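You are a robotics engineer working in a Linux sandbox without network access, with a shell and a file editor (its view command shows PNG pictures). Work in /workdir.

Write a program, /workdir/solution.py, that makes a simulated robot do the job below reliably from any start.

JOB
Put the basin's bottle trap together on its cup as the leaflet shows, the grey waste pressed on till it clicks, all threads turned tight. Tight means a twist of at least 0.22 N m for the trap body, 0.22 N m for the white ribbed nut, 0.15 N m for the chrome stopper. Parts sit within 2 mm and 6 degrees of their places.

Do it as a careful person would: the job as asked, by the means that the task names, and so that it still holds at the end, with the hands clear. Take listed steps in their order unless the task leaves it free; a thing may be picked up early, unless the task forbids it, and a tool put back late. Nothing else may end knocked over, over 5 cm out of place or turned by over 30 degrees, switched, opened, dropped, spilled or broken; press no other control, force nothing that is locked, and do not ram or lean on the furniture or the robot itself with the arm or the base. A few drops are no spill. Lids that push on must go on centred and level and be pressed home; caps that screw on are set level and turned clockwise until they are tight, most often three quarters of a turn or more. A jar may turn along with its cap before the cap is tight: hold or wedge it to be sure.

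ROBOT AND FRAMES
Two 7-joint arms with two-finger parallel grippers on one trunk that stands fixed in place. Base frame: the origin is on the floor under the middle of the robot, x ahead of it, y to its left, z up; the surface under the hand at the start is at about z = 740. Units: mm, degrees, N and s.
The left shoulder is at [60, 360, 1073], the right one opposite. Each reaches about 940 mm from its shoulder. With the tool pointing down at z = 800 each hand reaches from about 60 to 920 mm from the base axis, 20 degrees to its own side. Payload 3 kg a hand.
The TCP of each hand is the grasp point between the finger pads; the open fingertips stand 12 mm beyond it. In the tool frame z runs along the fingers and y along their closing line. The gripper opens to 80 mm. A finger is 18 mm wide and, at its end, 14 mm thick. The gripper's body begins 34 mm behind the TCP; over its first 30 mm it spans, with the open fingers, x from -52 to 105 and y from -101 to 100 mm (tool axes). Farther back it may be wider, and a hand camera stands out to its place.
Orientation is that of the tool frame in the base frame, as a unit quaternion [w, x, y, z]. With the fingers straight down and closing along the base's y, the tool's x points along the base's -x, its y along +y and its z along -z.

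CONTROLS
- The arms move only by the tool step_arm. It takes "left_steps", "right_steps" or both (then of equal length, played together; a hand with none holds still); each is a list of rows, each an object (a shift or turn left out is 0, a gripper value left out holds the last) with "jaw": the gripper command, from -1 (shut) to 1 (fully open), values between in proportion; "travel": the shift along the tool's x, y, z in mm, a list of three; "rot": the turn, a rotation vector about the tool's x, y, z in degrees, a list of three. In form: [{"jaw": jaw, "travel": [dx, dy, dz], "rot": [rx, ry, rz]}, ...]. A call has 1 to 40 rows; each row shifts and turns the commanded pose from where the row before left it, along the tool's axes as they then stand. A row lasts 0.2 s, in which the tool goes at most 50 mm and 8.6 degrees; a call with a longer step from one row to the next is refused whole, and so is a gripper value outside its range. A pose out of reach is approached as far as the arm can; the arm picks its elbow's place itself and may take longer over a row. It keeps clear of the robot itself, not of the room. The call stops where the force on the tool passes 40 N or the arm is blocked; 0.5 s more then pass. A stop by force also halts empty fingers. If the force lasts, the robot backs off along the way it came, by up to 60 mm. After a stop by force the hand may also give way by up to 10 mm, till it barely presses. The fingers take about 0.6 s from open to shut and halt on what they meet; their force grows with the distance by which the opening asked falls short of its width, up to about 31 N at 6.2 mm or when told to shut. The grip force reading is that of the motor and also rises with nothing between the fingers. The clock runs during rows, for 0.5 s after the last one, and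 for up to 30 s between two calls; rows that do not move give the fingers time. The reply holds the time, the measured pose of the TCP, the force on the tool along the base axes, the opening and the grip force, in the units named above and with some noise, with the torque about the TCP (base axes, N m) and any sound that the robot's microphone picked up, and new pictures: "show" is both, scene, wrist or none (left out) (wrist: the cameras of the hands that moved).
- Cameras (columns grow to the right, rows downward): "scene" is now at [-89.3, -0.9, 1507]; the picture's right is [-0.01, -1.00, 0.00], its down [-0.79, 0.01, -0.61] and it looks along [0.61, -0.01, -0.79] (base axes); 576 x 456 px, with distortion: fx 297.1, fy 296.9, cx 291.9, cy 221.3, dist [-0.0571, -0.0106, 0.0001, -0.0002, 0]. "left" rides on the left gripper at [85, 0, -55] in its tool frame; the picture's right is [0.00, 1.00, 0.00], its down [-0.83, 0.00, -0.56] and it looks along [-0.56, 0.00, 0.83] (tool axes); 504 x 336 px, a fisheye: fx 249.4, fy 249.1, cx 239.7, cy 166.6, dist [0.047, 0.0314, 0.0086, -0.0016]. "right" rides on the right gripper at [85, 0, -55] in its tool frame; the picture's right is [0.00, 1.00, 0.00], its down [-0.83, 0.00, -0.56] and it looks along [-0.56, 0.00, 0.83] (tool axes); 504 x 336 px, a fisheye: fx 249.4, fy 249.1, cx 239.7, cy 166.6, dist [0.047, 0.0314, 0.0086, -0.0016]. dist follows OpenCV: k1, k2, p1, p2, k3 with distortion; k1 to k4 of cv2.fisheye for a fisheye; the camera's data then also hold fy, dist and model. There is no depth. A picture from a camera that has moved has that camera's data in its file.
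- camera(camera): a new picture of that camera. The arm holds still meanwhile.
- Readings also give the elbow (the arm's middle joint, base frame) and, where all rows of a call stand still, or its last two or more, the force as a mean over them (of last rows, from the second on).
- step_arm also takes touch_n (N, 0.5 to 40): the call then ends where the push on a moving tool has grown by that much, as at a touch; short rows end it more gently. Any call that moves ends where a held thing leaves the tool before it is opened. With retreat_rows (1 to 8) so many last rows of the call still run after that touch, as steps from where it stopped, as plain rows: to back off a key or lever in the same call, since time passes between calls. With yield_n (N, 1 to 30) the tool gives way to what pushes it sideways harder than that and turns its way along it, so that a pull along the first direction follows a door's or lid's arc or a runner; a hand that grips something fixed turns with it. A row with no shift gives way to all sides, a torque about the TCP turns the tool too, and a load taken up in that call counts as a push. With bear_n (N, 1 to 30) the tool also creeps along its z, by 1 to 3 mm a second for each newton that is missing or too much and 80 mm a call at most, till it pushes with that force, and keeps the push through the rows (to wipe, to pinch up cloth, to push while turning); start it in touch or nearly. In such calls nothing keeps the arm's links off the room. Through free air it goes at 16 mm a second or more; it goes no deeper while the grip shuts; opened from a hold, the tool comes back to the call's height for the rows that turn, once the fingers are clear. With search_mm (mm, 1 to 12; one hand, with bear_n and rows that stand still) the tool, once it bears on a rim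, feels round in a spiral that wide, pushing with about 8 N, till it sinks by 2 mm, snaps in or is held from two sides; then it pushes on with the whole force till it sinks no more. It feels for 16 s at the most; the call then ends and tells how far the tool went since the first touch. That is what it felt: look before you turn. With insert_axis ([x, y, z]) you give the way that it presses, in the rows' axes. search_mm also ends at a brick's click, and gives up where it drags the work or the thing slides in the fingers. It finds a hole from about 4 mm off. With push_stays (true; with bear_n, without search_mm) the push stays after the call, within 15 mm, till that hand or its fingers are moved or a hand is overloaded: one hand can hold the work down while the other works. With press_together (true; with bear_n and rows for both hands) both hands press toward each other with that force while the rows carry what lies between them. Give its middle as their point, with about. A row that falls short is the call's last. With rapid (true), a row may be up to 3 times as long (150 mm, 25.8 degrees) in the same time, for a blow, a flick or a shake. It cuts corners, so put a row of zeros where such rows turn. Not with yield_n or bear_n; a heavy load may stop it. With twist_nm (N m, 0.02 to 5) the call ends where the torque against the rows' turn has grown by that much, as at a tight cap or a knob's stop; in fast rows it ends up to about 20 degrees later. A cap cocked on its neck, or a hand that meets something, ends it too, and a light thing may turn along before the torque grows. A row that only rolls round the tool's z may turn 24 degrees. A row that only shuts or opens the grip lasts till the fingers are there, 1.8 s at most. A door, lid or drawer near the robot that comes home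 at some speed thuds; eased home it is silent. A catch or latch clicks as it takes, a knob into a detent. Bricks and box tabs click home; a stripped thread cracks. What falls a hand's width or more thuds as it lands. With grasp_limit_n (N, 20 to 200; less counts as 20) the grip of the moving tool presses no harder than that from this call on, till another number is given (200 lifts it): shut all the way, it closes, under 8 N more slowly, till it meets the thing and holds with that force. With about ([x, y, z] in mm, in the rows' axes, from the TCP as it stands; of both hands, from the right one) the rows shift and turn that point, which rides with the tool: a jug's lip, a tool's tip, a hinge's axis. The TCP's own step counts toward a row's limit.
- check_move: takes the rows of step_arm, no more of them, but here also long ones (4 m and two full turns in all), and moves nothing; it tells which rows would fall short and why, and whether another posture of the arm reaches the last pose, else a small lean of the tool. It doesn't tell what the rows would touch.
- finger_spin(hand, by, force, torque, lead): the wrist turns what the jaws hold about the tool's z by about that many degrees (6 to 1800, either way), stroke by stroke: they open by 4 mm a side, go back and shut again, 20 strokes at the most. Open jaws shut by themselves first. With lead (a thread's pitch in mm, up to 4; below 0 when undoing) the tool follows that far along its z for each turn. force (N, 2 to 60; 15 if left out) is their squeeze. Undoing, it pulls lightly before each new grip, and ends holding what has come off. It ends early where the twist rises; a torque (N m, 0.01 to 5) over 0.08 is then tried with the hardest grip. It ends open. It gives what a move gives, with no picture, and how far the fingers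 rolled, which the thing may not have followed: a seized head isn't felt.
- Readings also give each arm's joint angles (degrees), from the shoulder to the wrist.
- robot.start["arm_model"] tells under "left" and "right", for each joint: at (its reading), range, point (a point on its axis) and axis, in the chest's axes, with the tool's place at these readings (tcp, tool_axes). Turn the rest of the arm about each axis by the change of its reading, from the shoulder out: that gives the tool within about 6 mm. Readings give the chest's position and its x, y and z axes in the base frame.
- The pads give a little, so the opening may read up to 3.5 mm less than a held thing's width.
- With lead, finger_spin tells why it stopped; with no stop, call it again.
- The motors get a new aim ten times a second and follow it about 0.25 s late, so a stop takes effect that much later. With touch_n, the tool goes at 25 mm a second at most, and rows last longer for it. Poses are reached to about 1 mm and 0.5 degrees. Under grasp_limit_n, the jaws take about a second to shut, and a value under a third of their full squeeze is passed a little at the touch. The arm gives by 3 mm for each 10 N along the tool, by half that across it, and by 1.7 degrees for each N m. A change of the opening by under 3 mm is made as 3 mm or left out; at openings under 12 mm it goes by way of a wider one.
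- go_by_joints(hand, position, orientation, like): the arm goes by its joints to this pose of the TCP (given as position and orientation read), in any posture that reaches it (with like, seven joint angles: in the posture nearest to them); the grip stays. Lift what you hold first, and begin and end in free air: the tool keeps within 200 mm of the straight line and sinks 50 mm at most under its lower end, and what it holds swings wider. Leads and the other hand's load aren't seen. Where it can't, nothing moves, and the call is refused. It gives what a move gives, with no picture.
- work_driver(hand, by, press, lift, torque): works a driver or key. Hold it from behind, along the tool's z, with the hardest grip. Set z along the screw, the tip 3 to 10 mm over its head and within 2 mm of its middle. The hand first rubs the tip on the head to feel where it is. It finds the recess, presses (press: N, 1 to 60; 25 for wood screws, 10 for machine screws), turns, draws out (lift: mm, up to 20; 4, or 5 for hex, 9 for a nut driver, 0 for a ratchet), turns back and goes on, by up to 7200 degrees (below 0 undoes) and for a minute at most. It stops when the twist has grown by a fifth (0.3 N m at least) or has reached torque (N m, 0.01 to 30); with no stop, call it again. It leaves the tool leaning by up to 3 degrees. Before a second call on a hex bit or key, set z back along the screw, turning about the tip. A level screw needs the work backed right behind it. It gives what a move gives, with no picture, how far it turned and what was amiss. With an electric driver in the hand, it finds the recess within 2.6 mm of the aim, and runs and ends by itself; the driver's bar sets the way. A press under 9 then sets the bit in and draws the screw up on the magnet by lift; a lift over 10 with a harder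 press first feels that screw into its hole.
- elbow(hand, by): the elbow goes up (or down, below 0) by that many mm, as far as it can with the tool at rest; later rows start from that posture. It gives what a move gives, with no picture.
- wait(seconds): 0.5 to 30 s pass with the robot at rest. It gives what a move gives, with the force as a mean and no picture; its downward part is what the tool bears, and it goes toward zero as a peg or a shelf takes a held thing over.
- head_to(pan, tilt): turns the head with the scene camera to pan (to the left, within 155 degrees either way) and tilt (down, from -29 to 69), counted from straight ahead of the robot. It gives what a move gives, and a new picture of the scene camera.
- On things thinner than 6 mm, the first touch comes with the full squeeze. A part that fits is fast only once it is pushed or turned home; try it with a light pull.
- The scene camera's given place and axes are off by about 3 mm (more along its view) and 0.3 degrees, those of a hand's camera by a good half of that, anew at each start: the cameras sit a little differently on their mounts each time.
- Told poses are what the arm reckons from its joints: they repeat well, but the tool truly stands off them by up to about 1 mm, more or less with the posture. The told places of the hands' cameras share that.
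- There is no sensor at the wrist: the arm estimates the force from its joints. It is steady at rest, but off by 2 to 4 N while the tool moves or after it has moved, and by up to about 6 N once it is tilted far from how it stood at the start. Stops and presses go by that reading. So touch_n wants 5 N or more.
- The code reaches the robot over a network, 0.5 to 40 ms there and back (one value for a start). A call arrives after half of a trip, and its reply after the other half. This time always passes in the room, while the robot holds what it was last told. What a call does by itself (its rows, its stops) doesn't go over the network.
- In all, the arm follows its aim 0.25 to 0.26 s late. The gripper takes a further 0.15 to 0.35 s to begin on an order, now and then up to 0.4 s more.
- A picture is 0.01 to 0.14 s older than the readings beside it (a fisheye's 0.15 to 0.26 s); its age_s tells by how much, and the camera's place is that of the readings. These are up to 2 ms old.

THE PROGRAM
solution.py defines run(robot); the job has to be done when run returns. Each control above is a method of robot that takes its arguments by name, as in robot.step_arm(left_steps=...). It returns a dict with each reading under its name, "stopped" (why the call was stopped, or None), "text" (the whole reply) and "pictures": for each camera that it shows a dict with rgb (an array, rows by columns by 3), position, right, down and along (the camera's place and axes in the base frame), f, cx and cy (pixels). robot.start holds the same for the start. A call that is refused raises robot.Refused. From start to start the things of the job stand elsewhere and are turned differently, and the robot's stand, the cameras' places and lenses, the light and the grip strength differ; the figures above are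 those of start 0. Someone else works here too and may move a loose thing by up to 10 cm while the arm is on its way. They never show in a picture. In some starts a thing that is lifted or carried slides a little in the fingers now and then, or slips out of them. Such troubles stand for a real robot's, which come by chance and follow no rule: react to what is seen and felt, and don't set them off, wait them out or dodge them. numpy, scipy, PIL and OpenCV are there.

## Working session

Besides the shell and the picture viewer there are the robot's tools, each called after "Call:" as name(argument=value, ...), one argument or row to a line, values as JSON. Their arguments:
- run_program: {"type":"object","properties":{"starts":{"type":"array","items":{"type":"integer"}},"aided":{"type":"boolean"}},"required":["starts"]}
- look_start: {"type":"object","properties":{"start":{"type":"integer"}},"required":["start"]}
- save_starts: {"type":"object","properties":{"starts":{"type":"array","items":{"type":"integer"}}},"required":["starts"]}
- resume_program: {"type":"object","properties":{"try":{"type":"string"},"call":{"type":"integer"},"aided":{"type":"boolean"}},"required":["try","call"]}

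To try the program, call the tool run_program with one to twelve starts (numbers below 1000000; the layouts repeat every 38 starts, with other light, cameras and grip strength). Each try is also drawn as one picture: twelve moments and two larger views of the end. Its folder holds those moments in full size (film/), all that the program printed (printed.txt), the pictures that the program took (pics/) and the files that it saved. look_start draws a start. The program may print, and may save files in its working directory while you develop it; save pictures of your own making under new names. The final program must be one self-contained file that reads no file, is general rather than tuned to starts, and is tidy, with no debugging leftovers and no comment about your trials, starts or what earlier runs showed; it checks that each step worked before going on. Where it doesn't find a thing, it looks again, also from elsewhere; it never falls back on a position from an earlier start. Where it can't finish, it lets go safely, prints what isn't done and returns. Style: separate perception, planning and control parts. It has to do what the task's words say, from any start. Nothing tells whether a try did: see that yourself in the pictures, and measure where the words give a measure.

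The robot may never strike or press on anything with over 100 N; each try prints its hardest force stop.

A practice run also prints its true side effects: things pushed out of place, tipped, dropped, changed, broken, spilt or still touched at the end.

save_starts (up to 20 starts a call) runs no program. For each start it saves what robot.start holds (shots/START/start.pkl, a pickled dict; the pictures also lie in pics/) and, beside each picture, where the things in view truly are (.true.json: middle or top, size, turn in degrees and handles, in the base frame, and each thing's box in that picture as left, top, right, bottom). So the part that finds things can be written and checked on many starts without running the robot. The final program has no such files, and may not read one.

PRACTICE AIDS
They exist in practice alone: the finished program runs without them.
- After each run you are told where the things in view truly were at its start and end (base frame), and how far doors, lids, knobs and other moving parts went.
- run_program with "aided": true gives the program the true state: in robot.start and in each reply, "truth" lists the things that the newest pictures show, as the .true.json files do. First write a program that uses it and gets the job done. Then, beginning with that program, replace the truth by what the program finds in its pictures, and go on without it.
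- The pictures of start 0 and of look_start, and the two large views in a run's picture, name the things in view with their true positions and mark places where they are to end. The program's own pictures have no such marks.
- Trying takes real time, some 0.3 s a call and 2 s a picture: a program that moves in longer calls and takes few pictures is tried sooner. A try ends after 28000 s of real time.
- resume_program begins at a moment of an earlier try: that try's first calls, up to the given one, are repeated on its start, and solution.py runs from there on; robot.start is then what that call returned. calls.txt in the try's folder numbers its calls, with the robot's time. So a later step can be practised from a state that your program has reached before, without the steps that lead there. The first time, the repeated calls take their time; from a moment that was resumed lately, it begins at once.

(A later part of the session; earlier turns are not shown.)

```bash
cd /workdir && cat src/e_job.py
```

```text
# ======================================================================
# The job
# ======================================================================

ATTEMPTS = 4
SEEN, CLEAR = 0.2, 0.35   # the least scores at which a loose part is believed, and the trap or a part on it
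FINGERTIP = 12.0          # beyond the TCP


class Lookout:
    """Keeps the world up to date by looking."""

    def __init__(self, rig):
        self.rig, self.world = rig, rig.world

    def read_room(self):
        world = self.world
        views = [View(self.rig.robot.start['pictures']['scene'])]
        world.board = find_board(views)
        world.wall = find_wall(views, world.board)
        for hand in self.rig.hands:
            hand.park()
        views = [self.rig.look_ahead()]
        world.board = find_board(views)
        world.wall, world.leaflet = find_wall(views, world.board), find_leaflet(views, world.board)
        views = self.overviews(world.board @ shift(35), (95, 270))
        world.board = find_board(views, world.board)
        self.search(views, list(PARTS), world.board @ shift(40), (224, 450))
        world.rails = [Thing(RAILS, shift(*world.things[name].middle[:2], BOARD_Z))
                       for name in ON_RAILS if name in world.things]

    def overviews(self, frame, half):
        """Pictures from above of an area of the table."""
        grid = plan_grid(frame, half, 185).swapaxes(0, 1)
        grid[1::2] = grid[1::2, ::-1].copy()
        ahead, views = heading_of(self.world.board[:3, 0]), []
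        for target in grid.reshape(-1, 3):
            try:
                views.append(self.rig.look_at(target, 300, elevations=(78, 68), headings=(ahead, ahead + 180)))
            except Refusal:
                continue
        return views

    def search(self, views, names, frame, half):
        found = find_parts(views, self.world, names, frame, half) if views else {}
        self.world.things.update({name: thing for name, (_, thing) in found.items()})

    def close_views(self, target, distance, elevations):
        """Pictures of a place from two sides; none if the hands can't get there."""
        try:
            return self.rig.look_round(target, distance, elevations)
        except Refusal:
            return []

    def locate(self, name):
        """Finds exactly how a part lies, searching ever more widely if need be. Gives the close views of it."""
        world = self.world
        for area in ('spot', 'near', 'table'):
            if area == 'near' and name in world.things:
                frame = placed(world.board, world.things[name].middle)
                self.search(self.close_views(frame[:3, 3], 300, (78, 65)), [name], frame, (140, 140))
            elif area == 'table':
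                frame, loose = world.board @ shift(60), list(PARTS)[list(PARTS).index(name):]
                self.search(self.overviews(frame, (185, 462)), loose, frame, (290, 580))
            if name in world.things:
                middle = world.things[name].middle
                views = (self.close_views(middle, 150 + SHAPES[name].reach, (75, 60, 48))
                         or self.close_views(middle, 240, (75, 60, 48, 38)))
                sighting = views and study_part(views, world, name, middle)
                if sighting and sighting[0] > SEEN:
                    world.things[name] = with_handy_top(sighting[1]) if name == 'pipe' else sighting[1]
                    return views
        world.things.pop(name, None)
        raise Trouble(f'the {PARTS[name].title} is nowhere to be seen')

    def locate_trap(self, name):
        """Finds where the trap stands and how it is turned, with that part on it or not. Gives the views of it."""
        trap, below = self.world.things['cup'], built(name, False)
        shapes = [below, below.topped(SHAPES[name], PARTS[name].lands), built(name)]
        for radius, distance in ((14, 150), (112, 250), (14, 150)):
            height = trap.shape.height
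            views = self.rig.look_round(trap.middle + height / 5 * Z, distance + height / 3, (45, 55))
            score, pose = find_trap(views, shapes, trap.pose, radius)
            if score > (CLEAR if radius < 20 else SEEN):
                trap.pose = pose
                if radius < 20:
                    return views
        raise Trouble('the trap is not standing where it can be seen')

    def inspect(self, name):
        """The pose in which a part sits on the trap, in the trap's frame; None if it is not on it."""
        part, trap = PARTS[name], self.world.things['cup']
        views = self.locate_trap(name)
        trap.shape = built(name, False)
        score, pose = (find_ring_on_trap(views, self.world.board, trap, name) if part.ring
                       else find_on_trap(views, trap, name))
        print('   inspect', name, round(score, 2), (pose[:3, 3] - part.seat * Z).round(1), tilt_of(pose).round(1))
        if score < CLEAR:
            return None
        trap.shape = trap.shape.topped(SHAPES[name], pose[2, 3] if pose[2, 3] > part.seat + 2 else part.seat)
        self.world.things.pop(name, None)
        return pose


class Fitter:
    """Puts the trap together, part by part."""

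    def __init__(self, rig):
        self.rig, self.world, self.lookout = rig, rig.world, Lookout(rig)
        self.done = []
        self.aim_off = np.zeros(3)    # along the tool's axes, learnt from where a ring has caught on the rim

    @property
    def trap(self):
        return self.world.things['cup']

    # Picking up and setting down

    def choose_grip(self, name):
        """The hand and the Plan for gripping a loose part, and the Part that tells how it is then handled."""
        def choose(plans):
            return self.rig.choose(f'grip the {PARTS[name].title}',
                                   lambda hand: first_in_reach(self.world, hand, plans(self.world, hand, name)))

        try:
            return *choose(pick_plans), PARTS[name]
        except Refusal:
            return *choose(pinch_plans), by_girth(name)

    def pick(self, name):
        """Grips a loose part and lifts it. Gives the hand that holds it."""
        world, views = self.world, self.lookout.locate(name)
        hand, plan, part = self.choose_grip(name)
        hand.set_gap(part.opening)
        hand.travel(plan.tool @ shift(z=-STAND_OFF), plan.joints)
        thing, view = world.things[name], hand.look()
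        pose = fit(thing.shape, thing.pose, views + [view], (2, 2, 0.3, 0, 0, 0))
        if fitness(thing.shape, pose, [view]) < 0.5 * fitness(thing.shape, pose, views):
            raise Trouble(f'the {part.title} no longer lies as it did')
        grip = inverse(thing.pose) @ plan.tool
        hand.move(pose @ grip @ shift(z=-35))
        hand.feel(pose @ grip, stride=3.0)
        if norm((pose @ grip - hand.pose)[:3, 3]) > 4:
            raise Trouble(f'the fingers met something on the way to the {part.title}')
        hand.grip(part)
        x, _, z = (inverse(hand.pose) @ pose @ grip)[:3, 3]
        hand.load = Thing(world.things.pop(name).shape, shift(x, 0, z) @ inverse(grip))
        self.check_load(hand, name, hand.look(hand.rows_to(moved(hand.commanded, STAND_OFF * Z), 12.0)))
        return hand

    def check_load(self, hand, name, view):
        """Makes sure that the part is still held, and notes how it sits in the fingers."""
        if not hand.holding:
            raise Trouble(f'the {PARTS[name].title} slipped out of the fingers')
        if not hand.gripped.soft:
            hand.load = find_load(view, name, hand.load)

    def set_down(self, hand, name, to_work=False):
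        """Rests the held part on the board: where it can be gripped better, or where the trap is to be built."""
        world, hands, title = self.world, self.rig.hands, PARTS[name].title
        plan = (plan_set_down(world, hand, name, *plan_work_spots(world, hands)) if to_work
                else plan_set_down(world, hand, name, *plan_spare_spots(world, hand), hands))
        if plan is None:
            raise Trouble(f'there is no room to set the {title} down')
        hand.travel(moved(plan.tool, STAND_OFF * Z), plan.joints)
        hand.rise(20 - STAND_OFF, 12.0)
        hand.press(30, 9.0)
        world.things[name] = Thing(hand.load.shape, hand.pose @ hand.load.pose)
        hand.let_go()
        hand.go(hand.rows_to(hand.commanded @ shift(z=-STAND_OFF), 15.0))

    def fetch(self, name):
        """Gives a hand that holds the part straight from above, after as many new grips as that takes."""
        for _ in range(5):
            hand = self.pick(name)
            if hand.gripped is PARTS[name] and lean_of(hand.load.pose) < 5:
                return hand
            self.set_down(hand, name)
        raise Trouble(f'the {PARTS[name].title} cannot be gripped straight')

    # Putting parts on

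    def take_aim(self, hand, name):
        """Brings the held part over the trap, after a look at both from next to there."""
        trap = self.trap
        for _ in range(2):
            plan = plan_over(self.world, hand, trap.shape.height + 18, inverse(hand.load.pose),
                             WOUND_UP if PARTS[name].pitch else MIDWAY, aside=AIM_ASIDE)
            if plan is None:
                raise Trouble(f'the {hand.side} hand cannot get over the trap')
            hand.travel(plan.tool @ shift(-AIM_ASIDE), plan.joints)
            view = hand.look()
            self.check_load(hand, name, view)
            score, pose = find_top([view], trap, [Thing(hand.load.shape, view.tool @ hand.load.pose)])
            if score > CLEAR:
                trap.pose = pose
                return hand.move(plan.tool)
            self.lookout.locate_trap(name)
        raise Trouble('the top of the trap cannot be made out')

    def bring_over(self, hand, height, within=0.2):
        """Holds the part level, with its foot over the middle of the trap at that height."""
        goal = placed(levelled(hand.commanded @ hand.load.pose), self.trap.pose[:3, 3] + height * Z)
        hand.align(goal @ inverse(hand.load.pose) @ shift(*self.aim_off), within)

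    def height_of_load(self, hand):
        return (hand.pose @ hand.load.pose - self.trap.pose)[2, 3]

    def lower(self, hand, name):
        """Lowers the held part onto the trap as far as it goes easily; tells whether it got past the trap's rim."""
        part = PARTS[name]
        if part.soft:
            self.bring_over(hand, part.meets + 4, within=2)
            hand.load = find_load(hand.look([{}] * 3), name, hand.load)
        self.bring_over(hand, part.meets + 2.5)
        hand.press(self.height_of_load(hand) - part.lands, 9.0)
        height = self.height_of_load(hand)
        print('   landed', name, round(height - part.lands, 1), (hand.pose @ hand.load.pose - self.trap.pose)[:2, 3].round(1))
        if part.aside:
            slant = find_ring_slant(hand.look(), hand.load, self.trap)
            if norm(slant) > 3:
                self.aim_off -= 0.5 * slant / norm(slant)
            return norm(slant) <= 3
        if part.meets - part.lands < 4:       # too small a step to be felt
            return True
        past_rim = max(part.meets - 5, (part.meets + part.lands) / 2)
        if self.height_of_load(hand) > past_rim:
            self.check_load(hand, name, hand.look())
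        return self.height_of_load(hand) <= past_rim

    def put_on(self, hand, name):
        """Leaves the held part on the trap, started in its thread or its fit."""
        part, self.rig.sounds = PARTS[name], ''
        for _ in range(1 if part.ring else 3):
            self.take_aim(hand, name)
            if self.lower(hand, name):
                break
            hand.rise(self.trap.shape.height + 18 - self.height_of_load(hand), 4.0)
        else:
            raise Trouble(f'the {part.title} caught on the rim')
        if part.pitch:
            self.stroke(hand, part, min(STROKE, hand.reserve - RUN_OUT), 2.5)
        elif name in ('waste', 'gasket'):
            hand.press(part.lands - part.seat + 3, 18.0)
            print('   pushed', name, round(self.height_of_load(hand) - part.seat, 1))
        self.trap.shape = self.trap.shape.topped(SHAPES[name], self.height_of_load(hand))
        hand.let_go()
        hand.rise(STAND_OFF)

    def come_over(self, height, gap, **wishes):
        """Gives an empty hand that stands centred over the trap, with its fingertips at that height."""
        hand, plan = self.rig.choose('get over the trap', lambda hand: plan_over(
            self.world, hand, height + FINGERTIP + 15, TOOL_DOWN, **wishes))
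        hand.set_gap(gap)
        hand.travel(plan.tool, plan.joints)
        hand.align(moved(plan.tool, -15 * Z), within=0.5)
        return hand

    def press_down(self, name, pose, heading):
        """Presses a part down with the fingertips, on the two sides that lie along that heading.

        A ring that still stands over the rim is only pressed flush with it, which keeps it from tipping.
        """
        part = PARTS[name]
        gap, face = part.press
        top = carry(pose, SHAPES[name].hull)[:, 2].max()
        if part.ring and top > part.meets + 1.5:
            gap -= 10
        above = max(self.trap.shape.height, top) + 3
        hand = self.come_over(above, gap, headings=(heading - 90, heading + 90))
        start = hand.commanded
        hand.press(above - part.seat - face, 32.0)
        print('   press', name, gap, round(hand.pose[2, 3] - BOARD_Z - FINGERTIP - face - part.seat, 1))
        hand.move(moved(start, 10 * Z))

    def take_off(self, name, pose):
        """Pinches a ring that hangs askew on the trap by its two level sides, and lays it on the board."""
        ring, heading = Thing(SHAPES[name], self.trap.pose @ pose), heading_of(pose[:3, 2])
        hand = self.come_over(self.trap.shape.height + 15, 70, headings=(heading, heading + 180))
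        hand.feel(placed(hand.commanded, ring.middle + (FINGERTIP - 2.5) * Z))
        hand.grip(by_girth(name))
        hand.load = Thing(ring.shape, inverse(hand.pose) @ ring.pose)
        self.trap.shape = built(name, False)
        clear = moved(hand.commanded, STAND_OFF * Z)
        hand.play(hand.rows_to(clear, 3.0))       # this may stop where the ring comes free and goes limp
        hand.move(clear, 4.0)
        self.set_down(hand, name)

    def seat(self, name, pose):
        """Presses a part until it is seen to be home, or on its thread. Gives its pose there."""
        part = PARTS[name]
        for presses in range(7):
            if pose is None:
                raise Trouble(f'the {part.title} is not on the trap')
            level, height = tilt_of(pose) < 4.5, pose[2, 3]
            silent = name == 'waste' and not any(sound in self.rig.sounds for sound in ('snap', 'click'))
            if level and (height < part.lands + 2 if part.pitch else presses > 2 * silent and height < part.seat + 1.5):
                return pose
            hanging = part.ring and carry(pose, SHAPES[name].hull)[:, 2].max() > part.meets + 4
            if hanging and (presses > 2 or tilt_of(pose) > 19):
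                self.take_off(name, pose)
                break
            self.press_down(name, pose, heading_of(pose[:3, 2]) if tilt_of(pose) > 2 else 70 * presses)
            pose = self.lookout.inspect(name)
        raise Trouble(f'the {part.title} does not go home')

    # Threads

    def stroke(self, hand, part, degrees, give):
        """Turns the gripped part clockwise, leaning on it till the arm gives by so much, to keep the cup still."""
        hand.go([{'travel': [0, 0, give + part.pitch * degrees / 360]}, *hand.roll(degrees), {'travel': [0, 0, -give]}])

    def come_round(self, name, height, reserve):
        """Gives a hand with its open fingers round a part that sits at that height on the trap."""
        part, trap = PARTS[name], self.trap
        hand = self.come_over(trap.shape.height + 4, part.opening, reserve=reserve)
        if hand.feel(moved(hand.commanded, (BOARD_Z + height + part.grip - hand.pose[2, 3]) * Z), 10.0, 3.0):
            raise Trouble(f'the fingers met something on the way to the {part.title}')
        return hand

    def leave_trap(self, hand):
        if hand.gripped:
            hand.let_go()
        self.trap.pose = placed(self.trap.pose, [*hand.pose[:2, 3], BOARD_Z])
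        hand.rise(STAND_OFF)

    def screw_down(self, name, height):
        """Runs a part down its thread, stroke by stroke, with the trap standing free."""
        part = PARTS[name]
        lead = part.pitch * STROKE / 360
        hand, due = self.come_round(name, height, WOUND_UP - 90), height
        while True:
            score, pose = find_between_fingers(hand.look(), name, shift(*hand.pose[:2, 3], BOARD_Z + height))
            if score < SEEN:
                raise Trouble(f'the {part.title} is not between the fingers')
            height = pose[2, 3] - BOARD_Z
            print('   stroke', (pose - hand.pose)[:2, 3].round(1), round(height - part.seat, 1), round(due - part.seat, 1), round(score, 2))
            if due < part.seat - (1.2 if height < part.seat + 1.2 else 8):
                break
            upright = levelled(hand.commanded @ TOOL_DOWN) @ TOOL_DOWN
            hand.go(hand.rows_to(placed(upright, pose[:3, 3] + part.grip * Z), 10.0) + hand.roll(-90))
            hand.grip(part)
            behind = height - max(due, part.seat)
            self.stroke(hand, part, STROKE, np.clip(3 * behind, 2.5, 8))
            hand.let_go()
            hand.go(hand.roll(90 - STROKE))
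            due, height = due - lead, max(height - lead, part.seat)
        self.leave_trap(hand)

    def tighten(self, name):
        """Turns a part tight with one hand while the other holds the trap from the side."""
        part = PARTS[name]
        for _ in range(5):
            pose = self.seat(name, self.lookout.inspect(name))
            hand = self.come_round(name, pose[2, 3], MIDWAY)
            holder = self.rig.other(hand)
            if hold := plan_hold(self.world, hand, holder, name):
                break
            hand.grip(part)
            self.stroke(hand, part, 80, 0)
            self.leave_trap(hand)
        else:
            raise Trouble('there is no room to hold the trap')
        roll, lift, plan = hold
        print('   hold', round(roll), lift, round(plan.cost, 1), (plan.tool[:3, 3] - self.trap.pose[:3, 3]).round(), plan.tool[:3, 2].round(2))
        hand.go(hand.roll(roll))
        hand.grip(part)
        stand_off = plan.tool @ shift(z=-HOLDER_STAND_OFF)
        holder.travel(stand_off, plan.joints)
        hand.rise(lift, 10.0)
        holder.move(plan.tool @ shift(z=-50))
        if holder.feel(plan.tool, 10.0, 4.0):
            raise Trouble('the holding hand met something on its way')
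        holder.set_gap(0)
        self.twist(hand, holder, part)
        holder.set_gap(80)
        holder.move(stand_off)
        if lift:
            hand.rise(8 - lift, 10.0)
            hand.press(12, 8.0)
        self.leave_trap(hand)
        holder.park()

    def twist(self, hand, holder, part):
        """Turns the gripped part in small steps until the hands feel well over the twist that it must have."""
        def felt():
            return np.array([hand.reading('ft_torque')[2], -holder.reading('ft_torque')[2]])

        for _ in range(10):
            hand.go([{}] * 3)
            idle, twists = felt(), [0.0]
            for _ in range(TIGHTENING_TURN // 3):
                hand.go(hand.roll(3, stride=1) + [{}] * 3)
                twists.append(np.mean(felt() - idle))
                print('   twist', (felt() - idle).round(2))
                if min(twists[-2:]) > 2.1 * part.tight:
                    return
            if np.median(twists) > 1.6 * part.tight:      # the pads slide on it: it turns no more
                return
            hand.let_go()
            hand.go(hand.roll(-TIGHTENING_TURN))
            hand.grip(part)
        raise Trouble(f'the {part.title} does not get tight')

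    # The whole

    def may_be_on_trap(self, name):
        thing = self.world.things.get(name)
        return thing is None or norm((thing.middle - self.trap.middle)[:2]) < 65

    def fit_part(self, name):
        """Takes a part to its place, from wherever it is."""
        if name == 'cup':
            self.set_down(self.fetch(name), name, to_work=True)
            self.trap.pose = shift(*self.trap.pose[:2, 3], BOARD_Z)
            self.lookout.locate_trap(name)
            return
        if not self.may_be_on_trap(name) or (pose := self.lookout.inspect(name)) is None:
            self.put_on(self.fetch(name), name)
            pose = self.lookout.inspect(name)
        pose = self.seat(name, pose)
        if PARTS[name].pitch:
            self.screw_down(name, pose[2, 3])
            self.tighten(name)
            if self.seat(name, self.lookout.inspect(name))[2, 3] > PARTS[name].seat + 1.5:
                raise Trouble(f'the {PARTS[name].title} is tight before it is home')

    def free_hand(self, hand, name):
        """After a mishap: leaves a hand empty and clear, with what it held resting on the trap or the board."""
        pose = hand.pose @ (hand.load.pose if hand.load else np.eye(4))
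        offset = (pose - self.trap.pose)[:3, 3] if self.done else np.full(3, np.inf)
        at_trap = norm(offset[:2]) < 12 and offset[2] < PARTS[name].meets - 5
        sideways = lean_of(hand.pose) > 65
        if hand.load and hand.holding and not at_trap:
            hand.rise(min(max(1040 - hand.pose[2, 3], 0), STAND_OFF), 6.0)
            return self.set_down(hand, name)
        if hand.load and not at_trap:
            self.world.things[name] = Thing(hand.load.shape, shift(*pose[:2, 3], BOARD_Z))
        elif hand.holding and lean_of(hand.pose) < 10:
            hand.press(150, 12.0)
        if hand.gripped:
            hand.let_go()
        elif sideways:
            hand.set_gap(80)
        if hand.pose[2, 3] < 1020:
            hand.feel(hand.commanded @ shift(z=-HOLDER_STAND_OFF if sideways else -STAND_OFF), 15.0, 5.0)

    def free_hands(self, name):
        for hand in sorted(self.rig.hands, key=lambda hand: -lean_of(hand.pose)):
            if hand.load or not hand.parked:
                self.free_hand(hand, name)

    def finish_part(self, name):
        """Fits a part, trying anew after each mishap."""
        self.aim_off = np.zeros(3)
        for attempt in range(ATTEMPTS):
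            for hand in self.rig.hands:
                hand.setbacks = hand.setbacks + (not hand.parked) if attempt else 0
            try:
                if attempt:
                    self.free_hands(name)
                return self.fit_part(name)
            except Trouble as trouble:
                print(f'While fitting the {PARTS[name].title}: {trouble}.')
        self.free_hands(name)
        raise Trouble(f'the {PARTS[name].title} could not be fitted')

    def work(self):
        self.lookout.read_room()
        for name in PARTS:
            self.finish_part(name)
            self.done.append(name)

    def withdraw(self):
        """Takes the hands clear of the work; what one of them still holds is first lowered until it rests."""
        for hand in self.rig.hands:
            try:
                if hand.holding:
                    hand.press(hand.pose[2, 3] - TABLE_Z, 25.0)
                    hand.let_go()
                hand.park()
            except Trouble as trouble:
                print(f'While withdrawing: {trouble}.')


def run(robot):
    fitter = Fitter(Rig(robot))
    try:
        fitter.work()
        print('The trap is put together.')
    except Trouble as trouble:
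        missing = ', '.join(part.title for name, part in PARTS.items() if name not in fitter.done)
        print(f'Stopped, because {trouble}. Not fitted: {missing}.')
    fitter.withdraw()
```

```bash
cd /workdir && cat src/d_control.py src/b_tracking.py
```

```text
# ======================================================================
# Control
# ======================================================================

DESCENT = 9.0             # the longest row on the way down, so that a stop by force comes in time
CARRYING = 15.0           # the longest row with a part in the fingers


class Refusal(Trouble):
    """A move was not begun."""


def touched(reply):
    """Whether a call ended at the touch that it was told to feel for."""
    return 'as much as was asked' in (reply['stopped'] or '')


def rows_between(start, end, stride):
    """Rows of step_arm that lead straight from one pose to another."""
    change = inverse(start) @ end
    twist = Rotation.from_matrix(change[:3, :3]).as_rotvec()
    count = int(np.ceil(max(norm(change[:3, 3]) / stride, np.degrees(norm(twist)) / 7, 1)))
    return [{'travel': (change[:3, 3] @ cv2.Rodrigues(twist * row / count)[0] / count).tolist(),
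             'rot': np.degrees(twist / count).tolist()} for row in range(count)]


class Rig:
    """The robot and its newest readings."""

    def __init__(self, robot):
        self.robot = robot
        self.readings = dict(robot.start)
        self.sounds = ''
        self.world = World()
        chest = shift(*robot.start['chest position'])
        chest[:3, :3] = np.array(robot.start['chest axes']).T
        self.hands = [Hand(self, side, Kinematics(robot.start['arm_model'][side], chest))
                      for side in ('left', 'right')]

    def call(self, control, **arguments):
        try:
            reply = getattr(self.robot, control)(**arguments)
        except self.robot.Refused as refusal:
            raise Refusal(f'{control} was refused: {refusal}') from refusal
        self.readings.update(reply)
        self.sounds += str(reply.get('heard') or '')
        return reply

    def other(self, hand):
        return self.hands[hand is self.hands[0]]

    def choose(self, what, planner):
        """The hand for which the planner gives the cheaper Plan, and that Plan. The other arm makes way."""
        options = []
        for hand in self.hands:
            self.world.idle_arm = self.other(hand).parked_bulk
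            if plan := planner(hand):
                detour = not can_reach(self.world, hand, plan)
                options.append((plan.cost + 0.7 * hand.parked + 4 * hand.setbacks + 40 * detour, hand, plan))
        if not options:
            raise Refusal(f'neither hand can {what}')
        _, hand, plan = min(options, key=lambda option: option[0])
        self.other(hand).park()
        self.world.idle_arm = self.other(hand).bulk()
        return hand, plan

    def look_at(self, target, distance, **wishes):
        """A picture of the target from whichever hand gets the better view."""
        hand, plan = self.choose('get a view', lambda hand: plan_look(self.world, hand, target, distance, **wishes))
        hand.travel(plan.tool, plan.joints)
        return hand.look()

    def look_round(self, target, distance, elevations):
        """Two pictures of the target from different sides."""
        first = self.look_at(target, distance, elevations=elevations)
        return [first, self.look_at(target, distance, elevations=elevations, unlike=first.eye)]

    def look_ahead(self):
        """A picture of the table from the head."""
        return View(self.call('head_to', pan=0, tilt=46)['pictures']['scene'])


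class Hand:
    """One arm with its gripper and its camera."""

    def __init__(self, rig, side, kinematics):
        self.rig, self.side, self.kinematics = rig, side, kinematics
        self.mount = find_mount(rig.robot.start['pictures'][side])
        self.gripped = None       # the Part on which the fingers were last shut
        self.load = None          # the carried Thing, with its pose in the tool frame
        self.commanded = self.pose
        self.parked, self.parked_bulk = False, None
        self.setbacks = 0         # how often it has failed with the present part

    def reading(self, name):
        return np.array(self.rig.readings[f'{self.side}_{name}'], float)

    @property
    def pose(self):
        pose = shift(*self.reading('position'))
        pose[:3, :3] = Rotation.from_quat(np.roll(self.reading('orientation'), -1)).as_matrix()
        return pose

    @property
    def joints(self):
        return self.reading('joint angles')

    @property
    def reserve(self):
        return self.kinematics.reserve(self.joints)

    @property
    def gap(self):
        return float(self.reading('finger_gap'))

    def balls(self):
        """Balls in the tool frame that cover the hand and what it holds."""
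        balls = hand_balls(self.gap)
        if self.load is None:
            return balls
        hull = carry(self.load.pose, self.load.shape.hull)
        return np.vstack([balls, np.c_[hull, np.ones(len(hull))]])

    def bulk(self, roll=0):
        """Balls in the base frame that cover the hand and the forearm; a few big ones do for a parked hand."""
        middles, radii = self.kinematics.arm_balls(self.joints[None])
        balls = np.array([[0, 0, -70, 115.0], [0, 0, -180, 75]]) if self.parked else self.balls()
        middles = np.vstack([middles[0], carry(self.pose @ turn(Z, roll), balls[:, :3])])
        return np.c_[middles, np.r_[radii, balls[:, 3]]]

    def play(self, rows, **options):
        """Runs rows of step_arm, up to the first stop."""
        self.parked = False
        for first in range(0, len(rows), 40):
            reply = self.rig.call('step_arm', **{f'{self.side}_steps': rows[first:first + 40]}, **options)
            start = end = self.commanded
            for row in rows[first:first + 40]:
                end = end @ shift(*row.get('travel', ())) @ turn(row.get('rot', 0 * Z), 1)
            way = (end - start)[:3, 3]
            if touched(reply):
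                end = moved(start, way * ((self.pose - start)[:3, 3] @ way) / (way @ way))
            elif reply['stopped'] or norm((self.pose - end)[:3, 3]) > 10 + norm(self.reading('ft_force')):
                end = self.pose
            self.commanded = end
            if reply['stopped']:
                break
        return reply

    def rows_to(self, target, stride):
        return rows_between(self.commanded, target, stride)

    def go(self, rows, **options):
        """Runs rows that should meet nothing."""
        return self.unhindered(self.play(rows, **options))

    def unhindered(self, reply):
        if reply['stopped']:
            raise Trouble(f"the {self.side} hand was stopped: {reply['stopped']}")
        return reply

    def move(self, target, stride=25.0):
        """Goes straight to a pose through free air."""
        way, stride = (target - self.commanded)[:3, 3], min(stride, CARRYING) if self.load else stride
        self.go(self.rows_to(target, min(stride, DESCENT) if way[2] < -0.3 * norm(way) else stride))
        off = norm(self.pose[:3, 3] - target[:3, 3])
        if off > 12:
            raise Trouble(f'the {self.side} hand fell {off:.0f} mm short')

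    def align(self, target, within=0.2):
        """Comes to a pose so that the foot of the load, or else the TCP, is exactly over its place.

        The joints stick a little, so the hand comes in the same way each time and aims off by what it missed.
        """
        foot = self.load.pose if self.load else np.eye(4)
        sideways = np.cross(Z, target[:3, 3] - self.kinematics.points[0])
        aim = target
        for attempt in range(8):
            self.move(moved(aim, 5 * sideways / norm(sideways) + 10 * Z), 12.0)
            self.go(self.rows_to(aim, 3.0) + [{}])
            miss = ((self.pose - target) @ foot)[:3, 3] * [1, 1, 0]
            if norm(miss) < within + 0.04 * attempt:
                break
            aim = moved(aim, -miss / min(attempt + 1, 2))
        print('   aligned', attempt, miss[:2].round(2), (aim - target)[:2, 3].round(1))

    def feel(self, target, force=8.0, stride=2.0):
        """Goes straight toward a pose until it meets something with that force; tells whether it did."""
        reply = self.play(self.rows_to(target, stride), touch_n=force)
        if 'left the tool' in (reply['stopped'] or ''):
            self.unhindered(reply)
        return bool(reply['stopped'])

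    def press(self, depth, force):
        """Goes down, by at most that depth and what the arm gives, until it pushes with that force."""
        depth += 0.7 * force
        stride = max(depth / 39.9, 1.0)
        return self.feel(moved(self.commanded, -depth * Z), force - 2 * stride, stride)

    def rise(self, height, stride=25.0):
        self.move(moved(self.commanded, height * Z), stride)

    def roll(self, degrees, stride=23.0):
        """Rows that turn the tool about its own axis; clockwise, when it points down."""
        count = int(np.ceil(abs(degrees) / stride))
        return [{'rot': [0, 0, degrees / count]}] * count if count else [{}]

    def travel(self, goal, joints):
        """Goes to a pose anywhere; an empty hand by way of its place of rest if there is no direct way."""
        if self.load:
            return self.convey(goal, joints)
        try:
            self.swing(goal, joints)
        except Refusal:
            print('   refused')
            self.swing(*plan_rest(self.rig.world, self))
            self.swing(goal, joints)

    def way_to(self, planner, goal, joints):
        self.rig.world.idle_arm = self.rig.other(self).bulk()
        way = planner(self.rig.world, self, goal, joints)
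        if way is None:
            raise Refusal(f'there is no free way for the {self.side} hand')
        return way

    def swing(self, goal, joints):
        """Goes to a pose by the joints, round and over what is in the way."""
        start, end, end_joints = self.way_to(plan_route, goal, joints)
        if not np.allclose(start, self.pose):
            self.move(start)
        postures = np.linspace(self.joints, end_joints, 2 + int(abs(end_joints - self.joints)[:6].max() / 70))[1:]
        for pose, posture in zip([*self.kinematics.forward(postures)[0][:-1], end], postures):
            self.take_posture(pose, posture)
        if not np.allclose(end, goal):
            self.move(goal)

    def convey(self, goal, joints):
        """Carries the load gently to a pose, a stretch at a time, keeping the arm near the planned postures."""
        path, postures = self.way_to(plan_carry, goal, joints)
        for poses, stretch in zip(np.array_split(path, 5), np.array_split(postures, 5)):
            legs = zip([self.commanded, *poses], poses)
            self.go([row for start, end in legs for row in rows_between(start, end, CARRYING)])
            if abs(self.joints - stretch[-1]).max() > 20 or norm((self.pose - poses[-1])[:3, 3]) > 5:
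                self.take_posture(poses[-1], stretch[-1])
        self.move(goal)

    def take_posture(self, pose, joints):
        self.parked = False
        reply = self.rig.call('go_by_joints', hand=self.side, position=pose[:3, 3].tolist(), like=joints.tolist(),
                              orientation=np.roll(Rotation.from_matrix(pose[:3, :3]).as_quat(), 1).tolist())
        self.commanded = self.pose if reply['stopped'] else pose
        self.unhindered(reply)

    def park(self):
        """Goes up and to its own side, out of the other arm's way."""
        if not self.parked:
            self.swing(*plan_rest(self.rig.world, self))
            if self.load is None:
                self.set_gap(80)
            self.parked = True
            self.parked_bulk = self.bulk()

    def set_gap(self, gap, limit=200):
        if abs(gap - self.gap) > 0.7:
            self.play([{'jaw': gap / 40 - 1}], grasp_limit_n=limit)

    def grip(self, part):
        """Shuts the fingers on a part; on a soft one so slowly that it does not jump."""
        self.gripped = part
        if part.soft:
            self.play([{'jaw': (part.width + more) / 40 - 1} for more in range(16, -1, -4)] + [{}] * 3)
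        else:
            self.set_gap(0, limit=20 if part.aside else 200)
        if not self.holding:
            raise Trouble(f'the fingers shut to {self.gap:.0f} mm on the {part.title}')

    def let_go(self):
        self.set_gap(min(max(self.gripped.opening, self.gap + 11), 80))
        self.gripped = self.load = None

    @property
    def holding(self):
        """Whether the fingers feel something of the gripped part's width between them."""
        if self.gripped is None:
            return False
        if self.gripped.soft:
            return self.reading('grip_force') > 1 and self.gap > 22
        return self.reading('grip_force') > 10 and abs(self.gap - self.gripped.width) < 4 and self.gap > 1

    def look(self, rows=()):
        """A picture from this hand's camera, with the arm at rest after the rows."""
        picture = self.go([*rows, {}], show='wrist')['pictures'][self.side]
        return View(picture, self.pose, self.mount, self.gap)


def find_load(view, name, load):
    """The part between the fingers, with its pose in the tool frame; `load` is how it was last known.

    One view tells turns and depth only roughly, so small changes in them are not believed.
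    """
    def fitted(slack):
        return inverse(view.tool) @ fit(load.shape, view.tool @ load.pose, [view], slack, axes=view.tool[:3, :3])

    by_wall, spin = bool(PARTS[name].aside), 4 * (name == 'body')
    loose = fitted((4, 0.3, 4, 2 if by_wall else 0.5, 6, spin))
    if axis_angle(loose, load.pose) > 3 or abs(loose - load.pose)[2, 3] > 1.6:
        return Thing(load.shape, loose)
    return Thing(load.shape, fitted((2, 0.3 * by_wall, 0, 0, 0, spin)))


def find_top(views, trap, blockers=(), slack=4):
    """(fitness, pose) of the standing trap, from how its round top shows in the views."""
    crown = trap.shape.crown()
    pose = fit(crown, trap.pose, views, (slack, slack, 0, 0, 0, 0), blockers)
    return fitness(crown, pose, views, blockers), pose


def find_trap(views, shapes, guess, radius):
    """(fitness, pose) of the standing trap in any of these shapes, within the radius and turned any way."""
    offsets = [offset for offset in plan_grid(np.eye(4), (radius, radius), 14).reshape(-1, 3) if norm(offset) < radius + 7]
    found = []
    for trunk in (shape.crown(shape.height) for shape in shapes):
        poses = [leap(trunk, moved(guess, offset), views, np.array([6, 6, 0, 0, 0, 0])) for offset in offsets]
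        pose = fit(trunk, max(poses, key=lambda pose: fitness(trunk, pose, views)), views, (3, 3, 0, 0, 0, 0))
        found.append((fitness(trunk, pose, views), pose))
    score, pose = max(found, key=lambda entry: entry[0])
    return score, max((pose @ turn(Z, heading) for heading in steps(120)), key=lambda pose: fitness(shapes[-1], pose, views))


@dataclass
class Window:
    """Among blockers, it hides everything but what lies behind the thing."""
    thing: Thing

    def hides(self, points, eye, skin):
        return ~self.thing.hides(points, eye, -skin)


def find_on_trap(views, trap, name):
    """(score, pose in the trap's frame) of a part that has been put on it, anywhere on its way home."""
    part, shape = PARTS[name], SHAPES[name]
    found = [(0.0, shift(z=part.seat))]
    for height in np.arange(part.seat, part.meets + 4, 4):
        pose = fit(shape, trap.pose @ shift(z=height), views, (1, 1, 2.5, 4, 4, 0), [trap])
        if (pose - trap.pose)[2, 3] > part.seat - 2.5:
            found.append((fitness(shape.crown(), pose, views, [trap]), inverse(trap.pose) @ pose))
    score, pose = max(found, key=lambda entry: entry[0])
    bare = fitness(trap.shape.crown(trap.shape.height), trap.pose, views, [Window(Thing(shape, trap.pose @ pose))])
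    return score * (score > bare), pose


def find_ring_on_trap(views, board, trap, name):
    """The same for a ring, which may also hang askew on the trap or lie across its top."""
    part, shape = PARTS[name], SHAPES[name]
    core = circle(shape.hull[:, 0].max() - 1.4, shape.height - 1.2, 24)
    colours = [colour_maps(view, board)[colour_of(name)] ** 0.35 for view in views]     # thin things look paler

    def showing(poses):
        """The share of the ring that shows in its colour, less the share that shows in another."""
        points = carry(poses, core)
        shown = [~trap.hides(points.reshape(-1, 3), view.eye).reshape(len(poses), -1) for view in views]
        right = [sample(colour, view.project(points)) for view, colour in zip(views, colours)]
        return np.mean(shown * (2 * np.array(right) - 1), (0, 2))

    levels = np.array([trap.pose @ shift(z=height) for height in np.arange(part.seat, trap.shape.height + 5, 3)])
    askew = np.array([turn(Z, heading) @ shift(aside) @ turn(Y, tilt)
                      for heading in steps(12) for tilt in (0, 10, 20, 30, 45) for aside in (-5, 0, 5, 12)])
    askew = (levels[-8:, None] @ askew).reshape(-1, 4, 4)
    poses = np.array([fit(shape, pose, views, (0.7, 0.7, 2, 0, 0, 0), [trap]) for pose in levels[showing(levels).argsort()[-2:]]]
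                     + [fit(shape, pose, views, (2, 2, 2, 5, 5, 0), [trap]) for pose in askew[showing(askew).argsort()[-5:]]])
    scores = np.sqrt(np.maximum(showing(poses) / 0.4, 0)) * [fitness(shape, pose, views, [trap]) for pose in poses]
    best = (scores * np.where(tilt_of(poses) < 0.5, 1.15, 1)).argmax()
    return scores[best], inverse(trap.pose) @ poses[best]


def find_between_fingers(view, name, guess):
    """(fitness, pose) of an upright part on the trap, seen between the open fingers."""
    shape = SHAPES[name].crown(SHAPES[name].height)
    pose = fit(shape, guess, [view], (2, 2, 1.5, 0, 0, 0))
    return fitness(shape, pose, [view]), pose


def find_ring_slant(view, load, trap):
    """How a ring that is held by its wall has been tipped by the trap: the lean of its axis, along the tool's axes."""
    pose = fit(load.shape, view.tool @ load.pose, [view], (0.5, 0.5, 2, 5, 5, 0), [trap], view.tool[:3, :3])
    pose = inverse(view.tool) @ pose
    print('   slant', (pose - load.pose)[:3, 3].round(1), np.degrees(pose - load.pose)[:2, 2].round(1))
    return np.degrees(pose - load.pose)[:3, 2]
```

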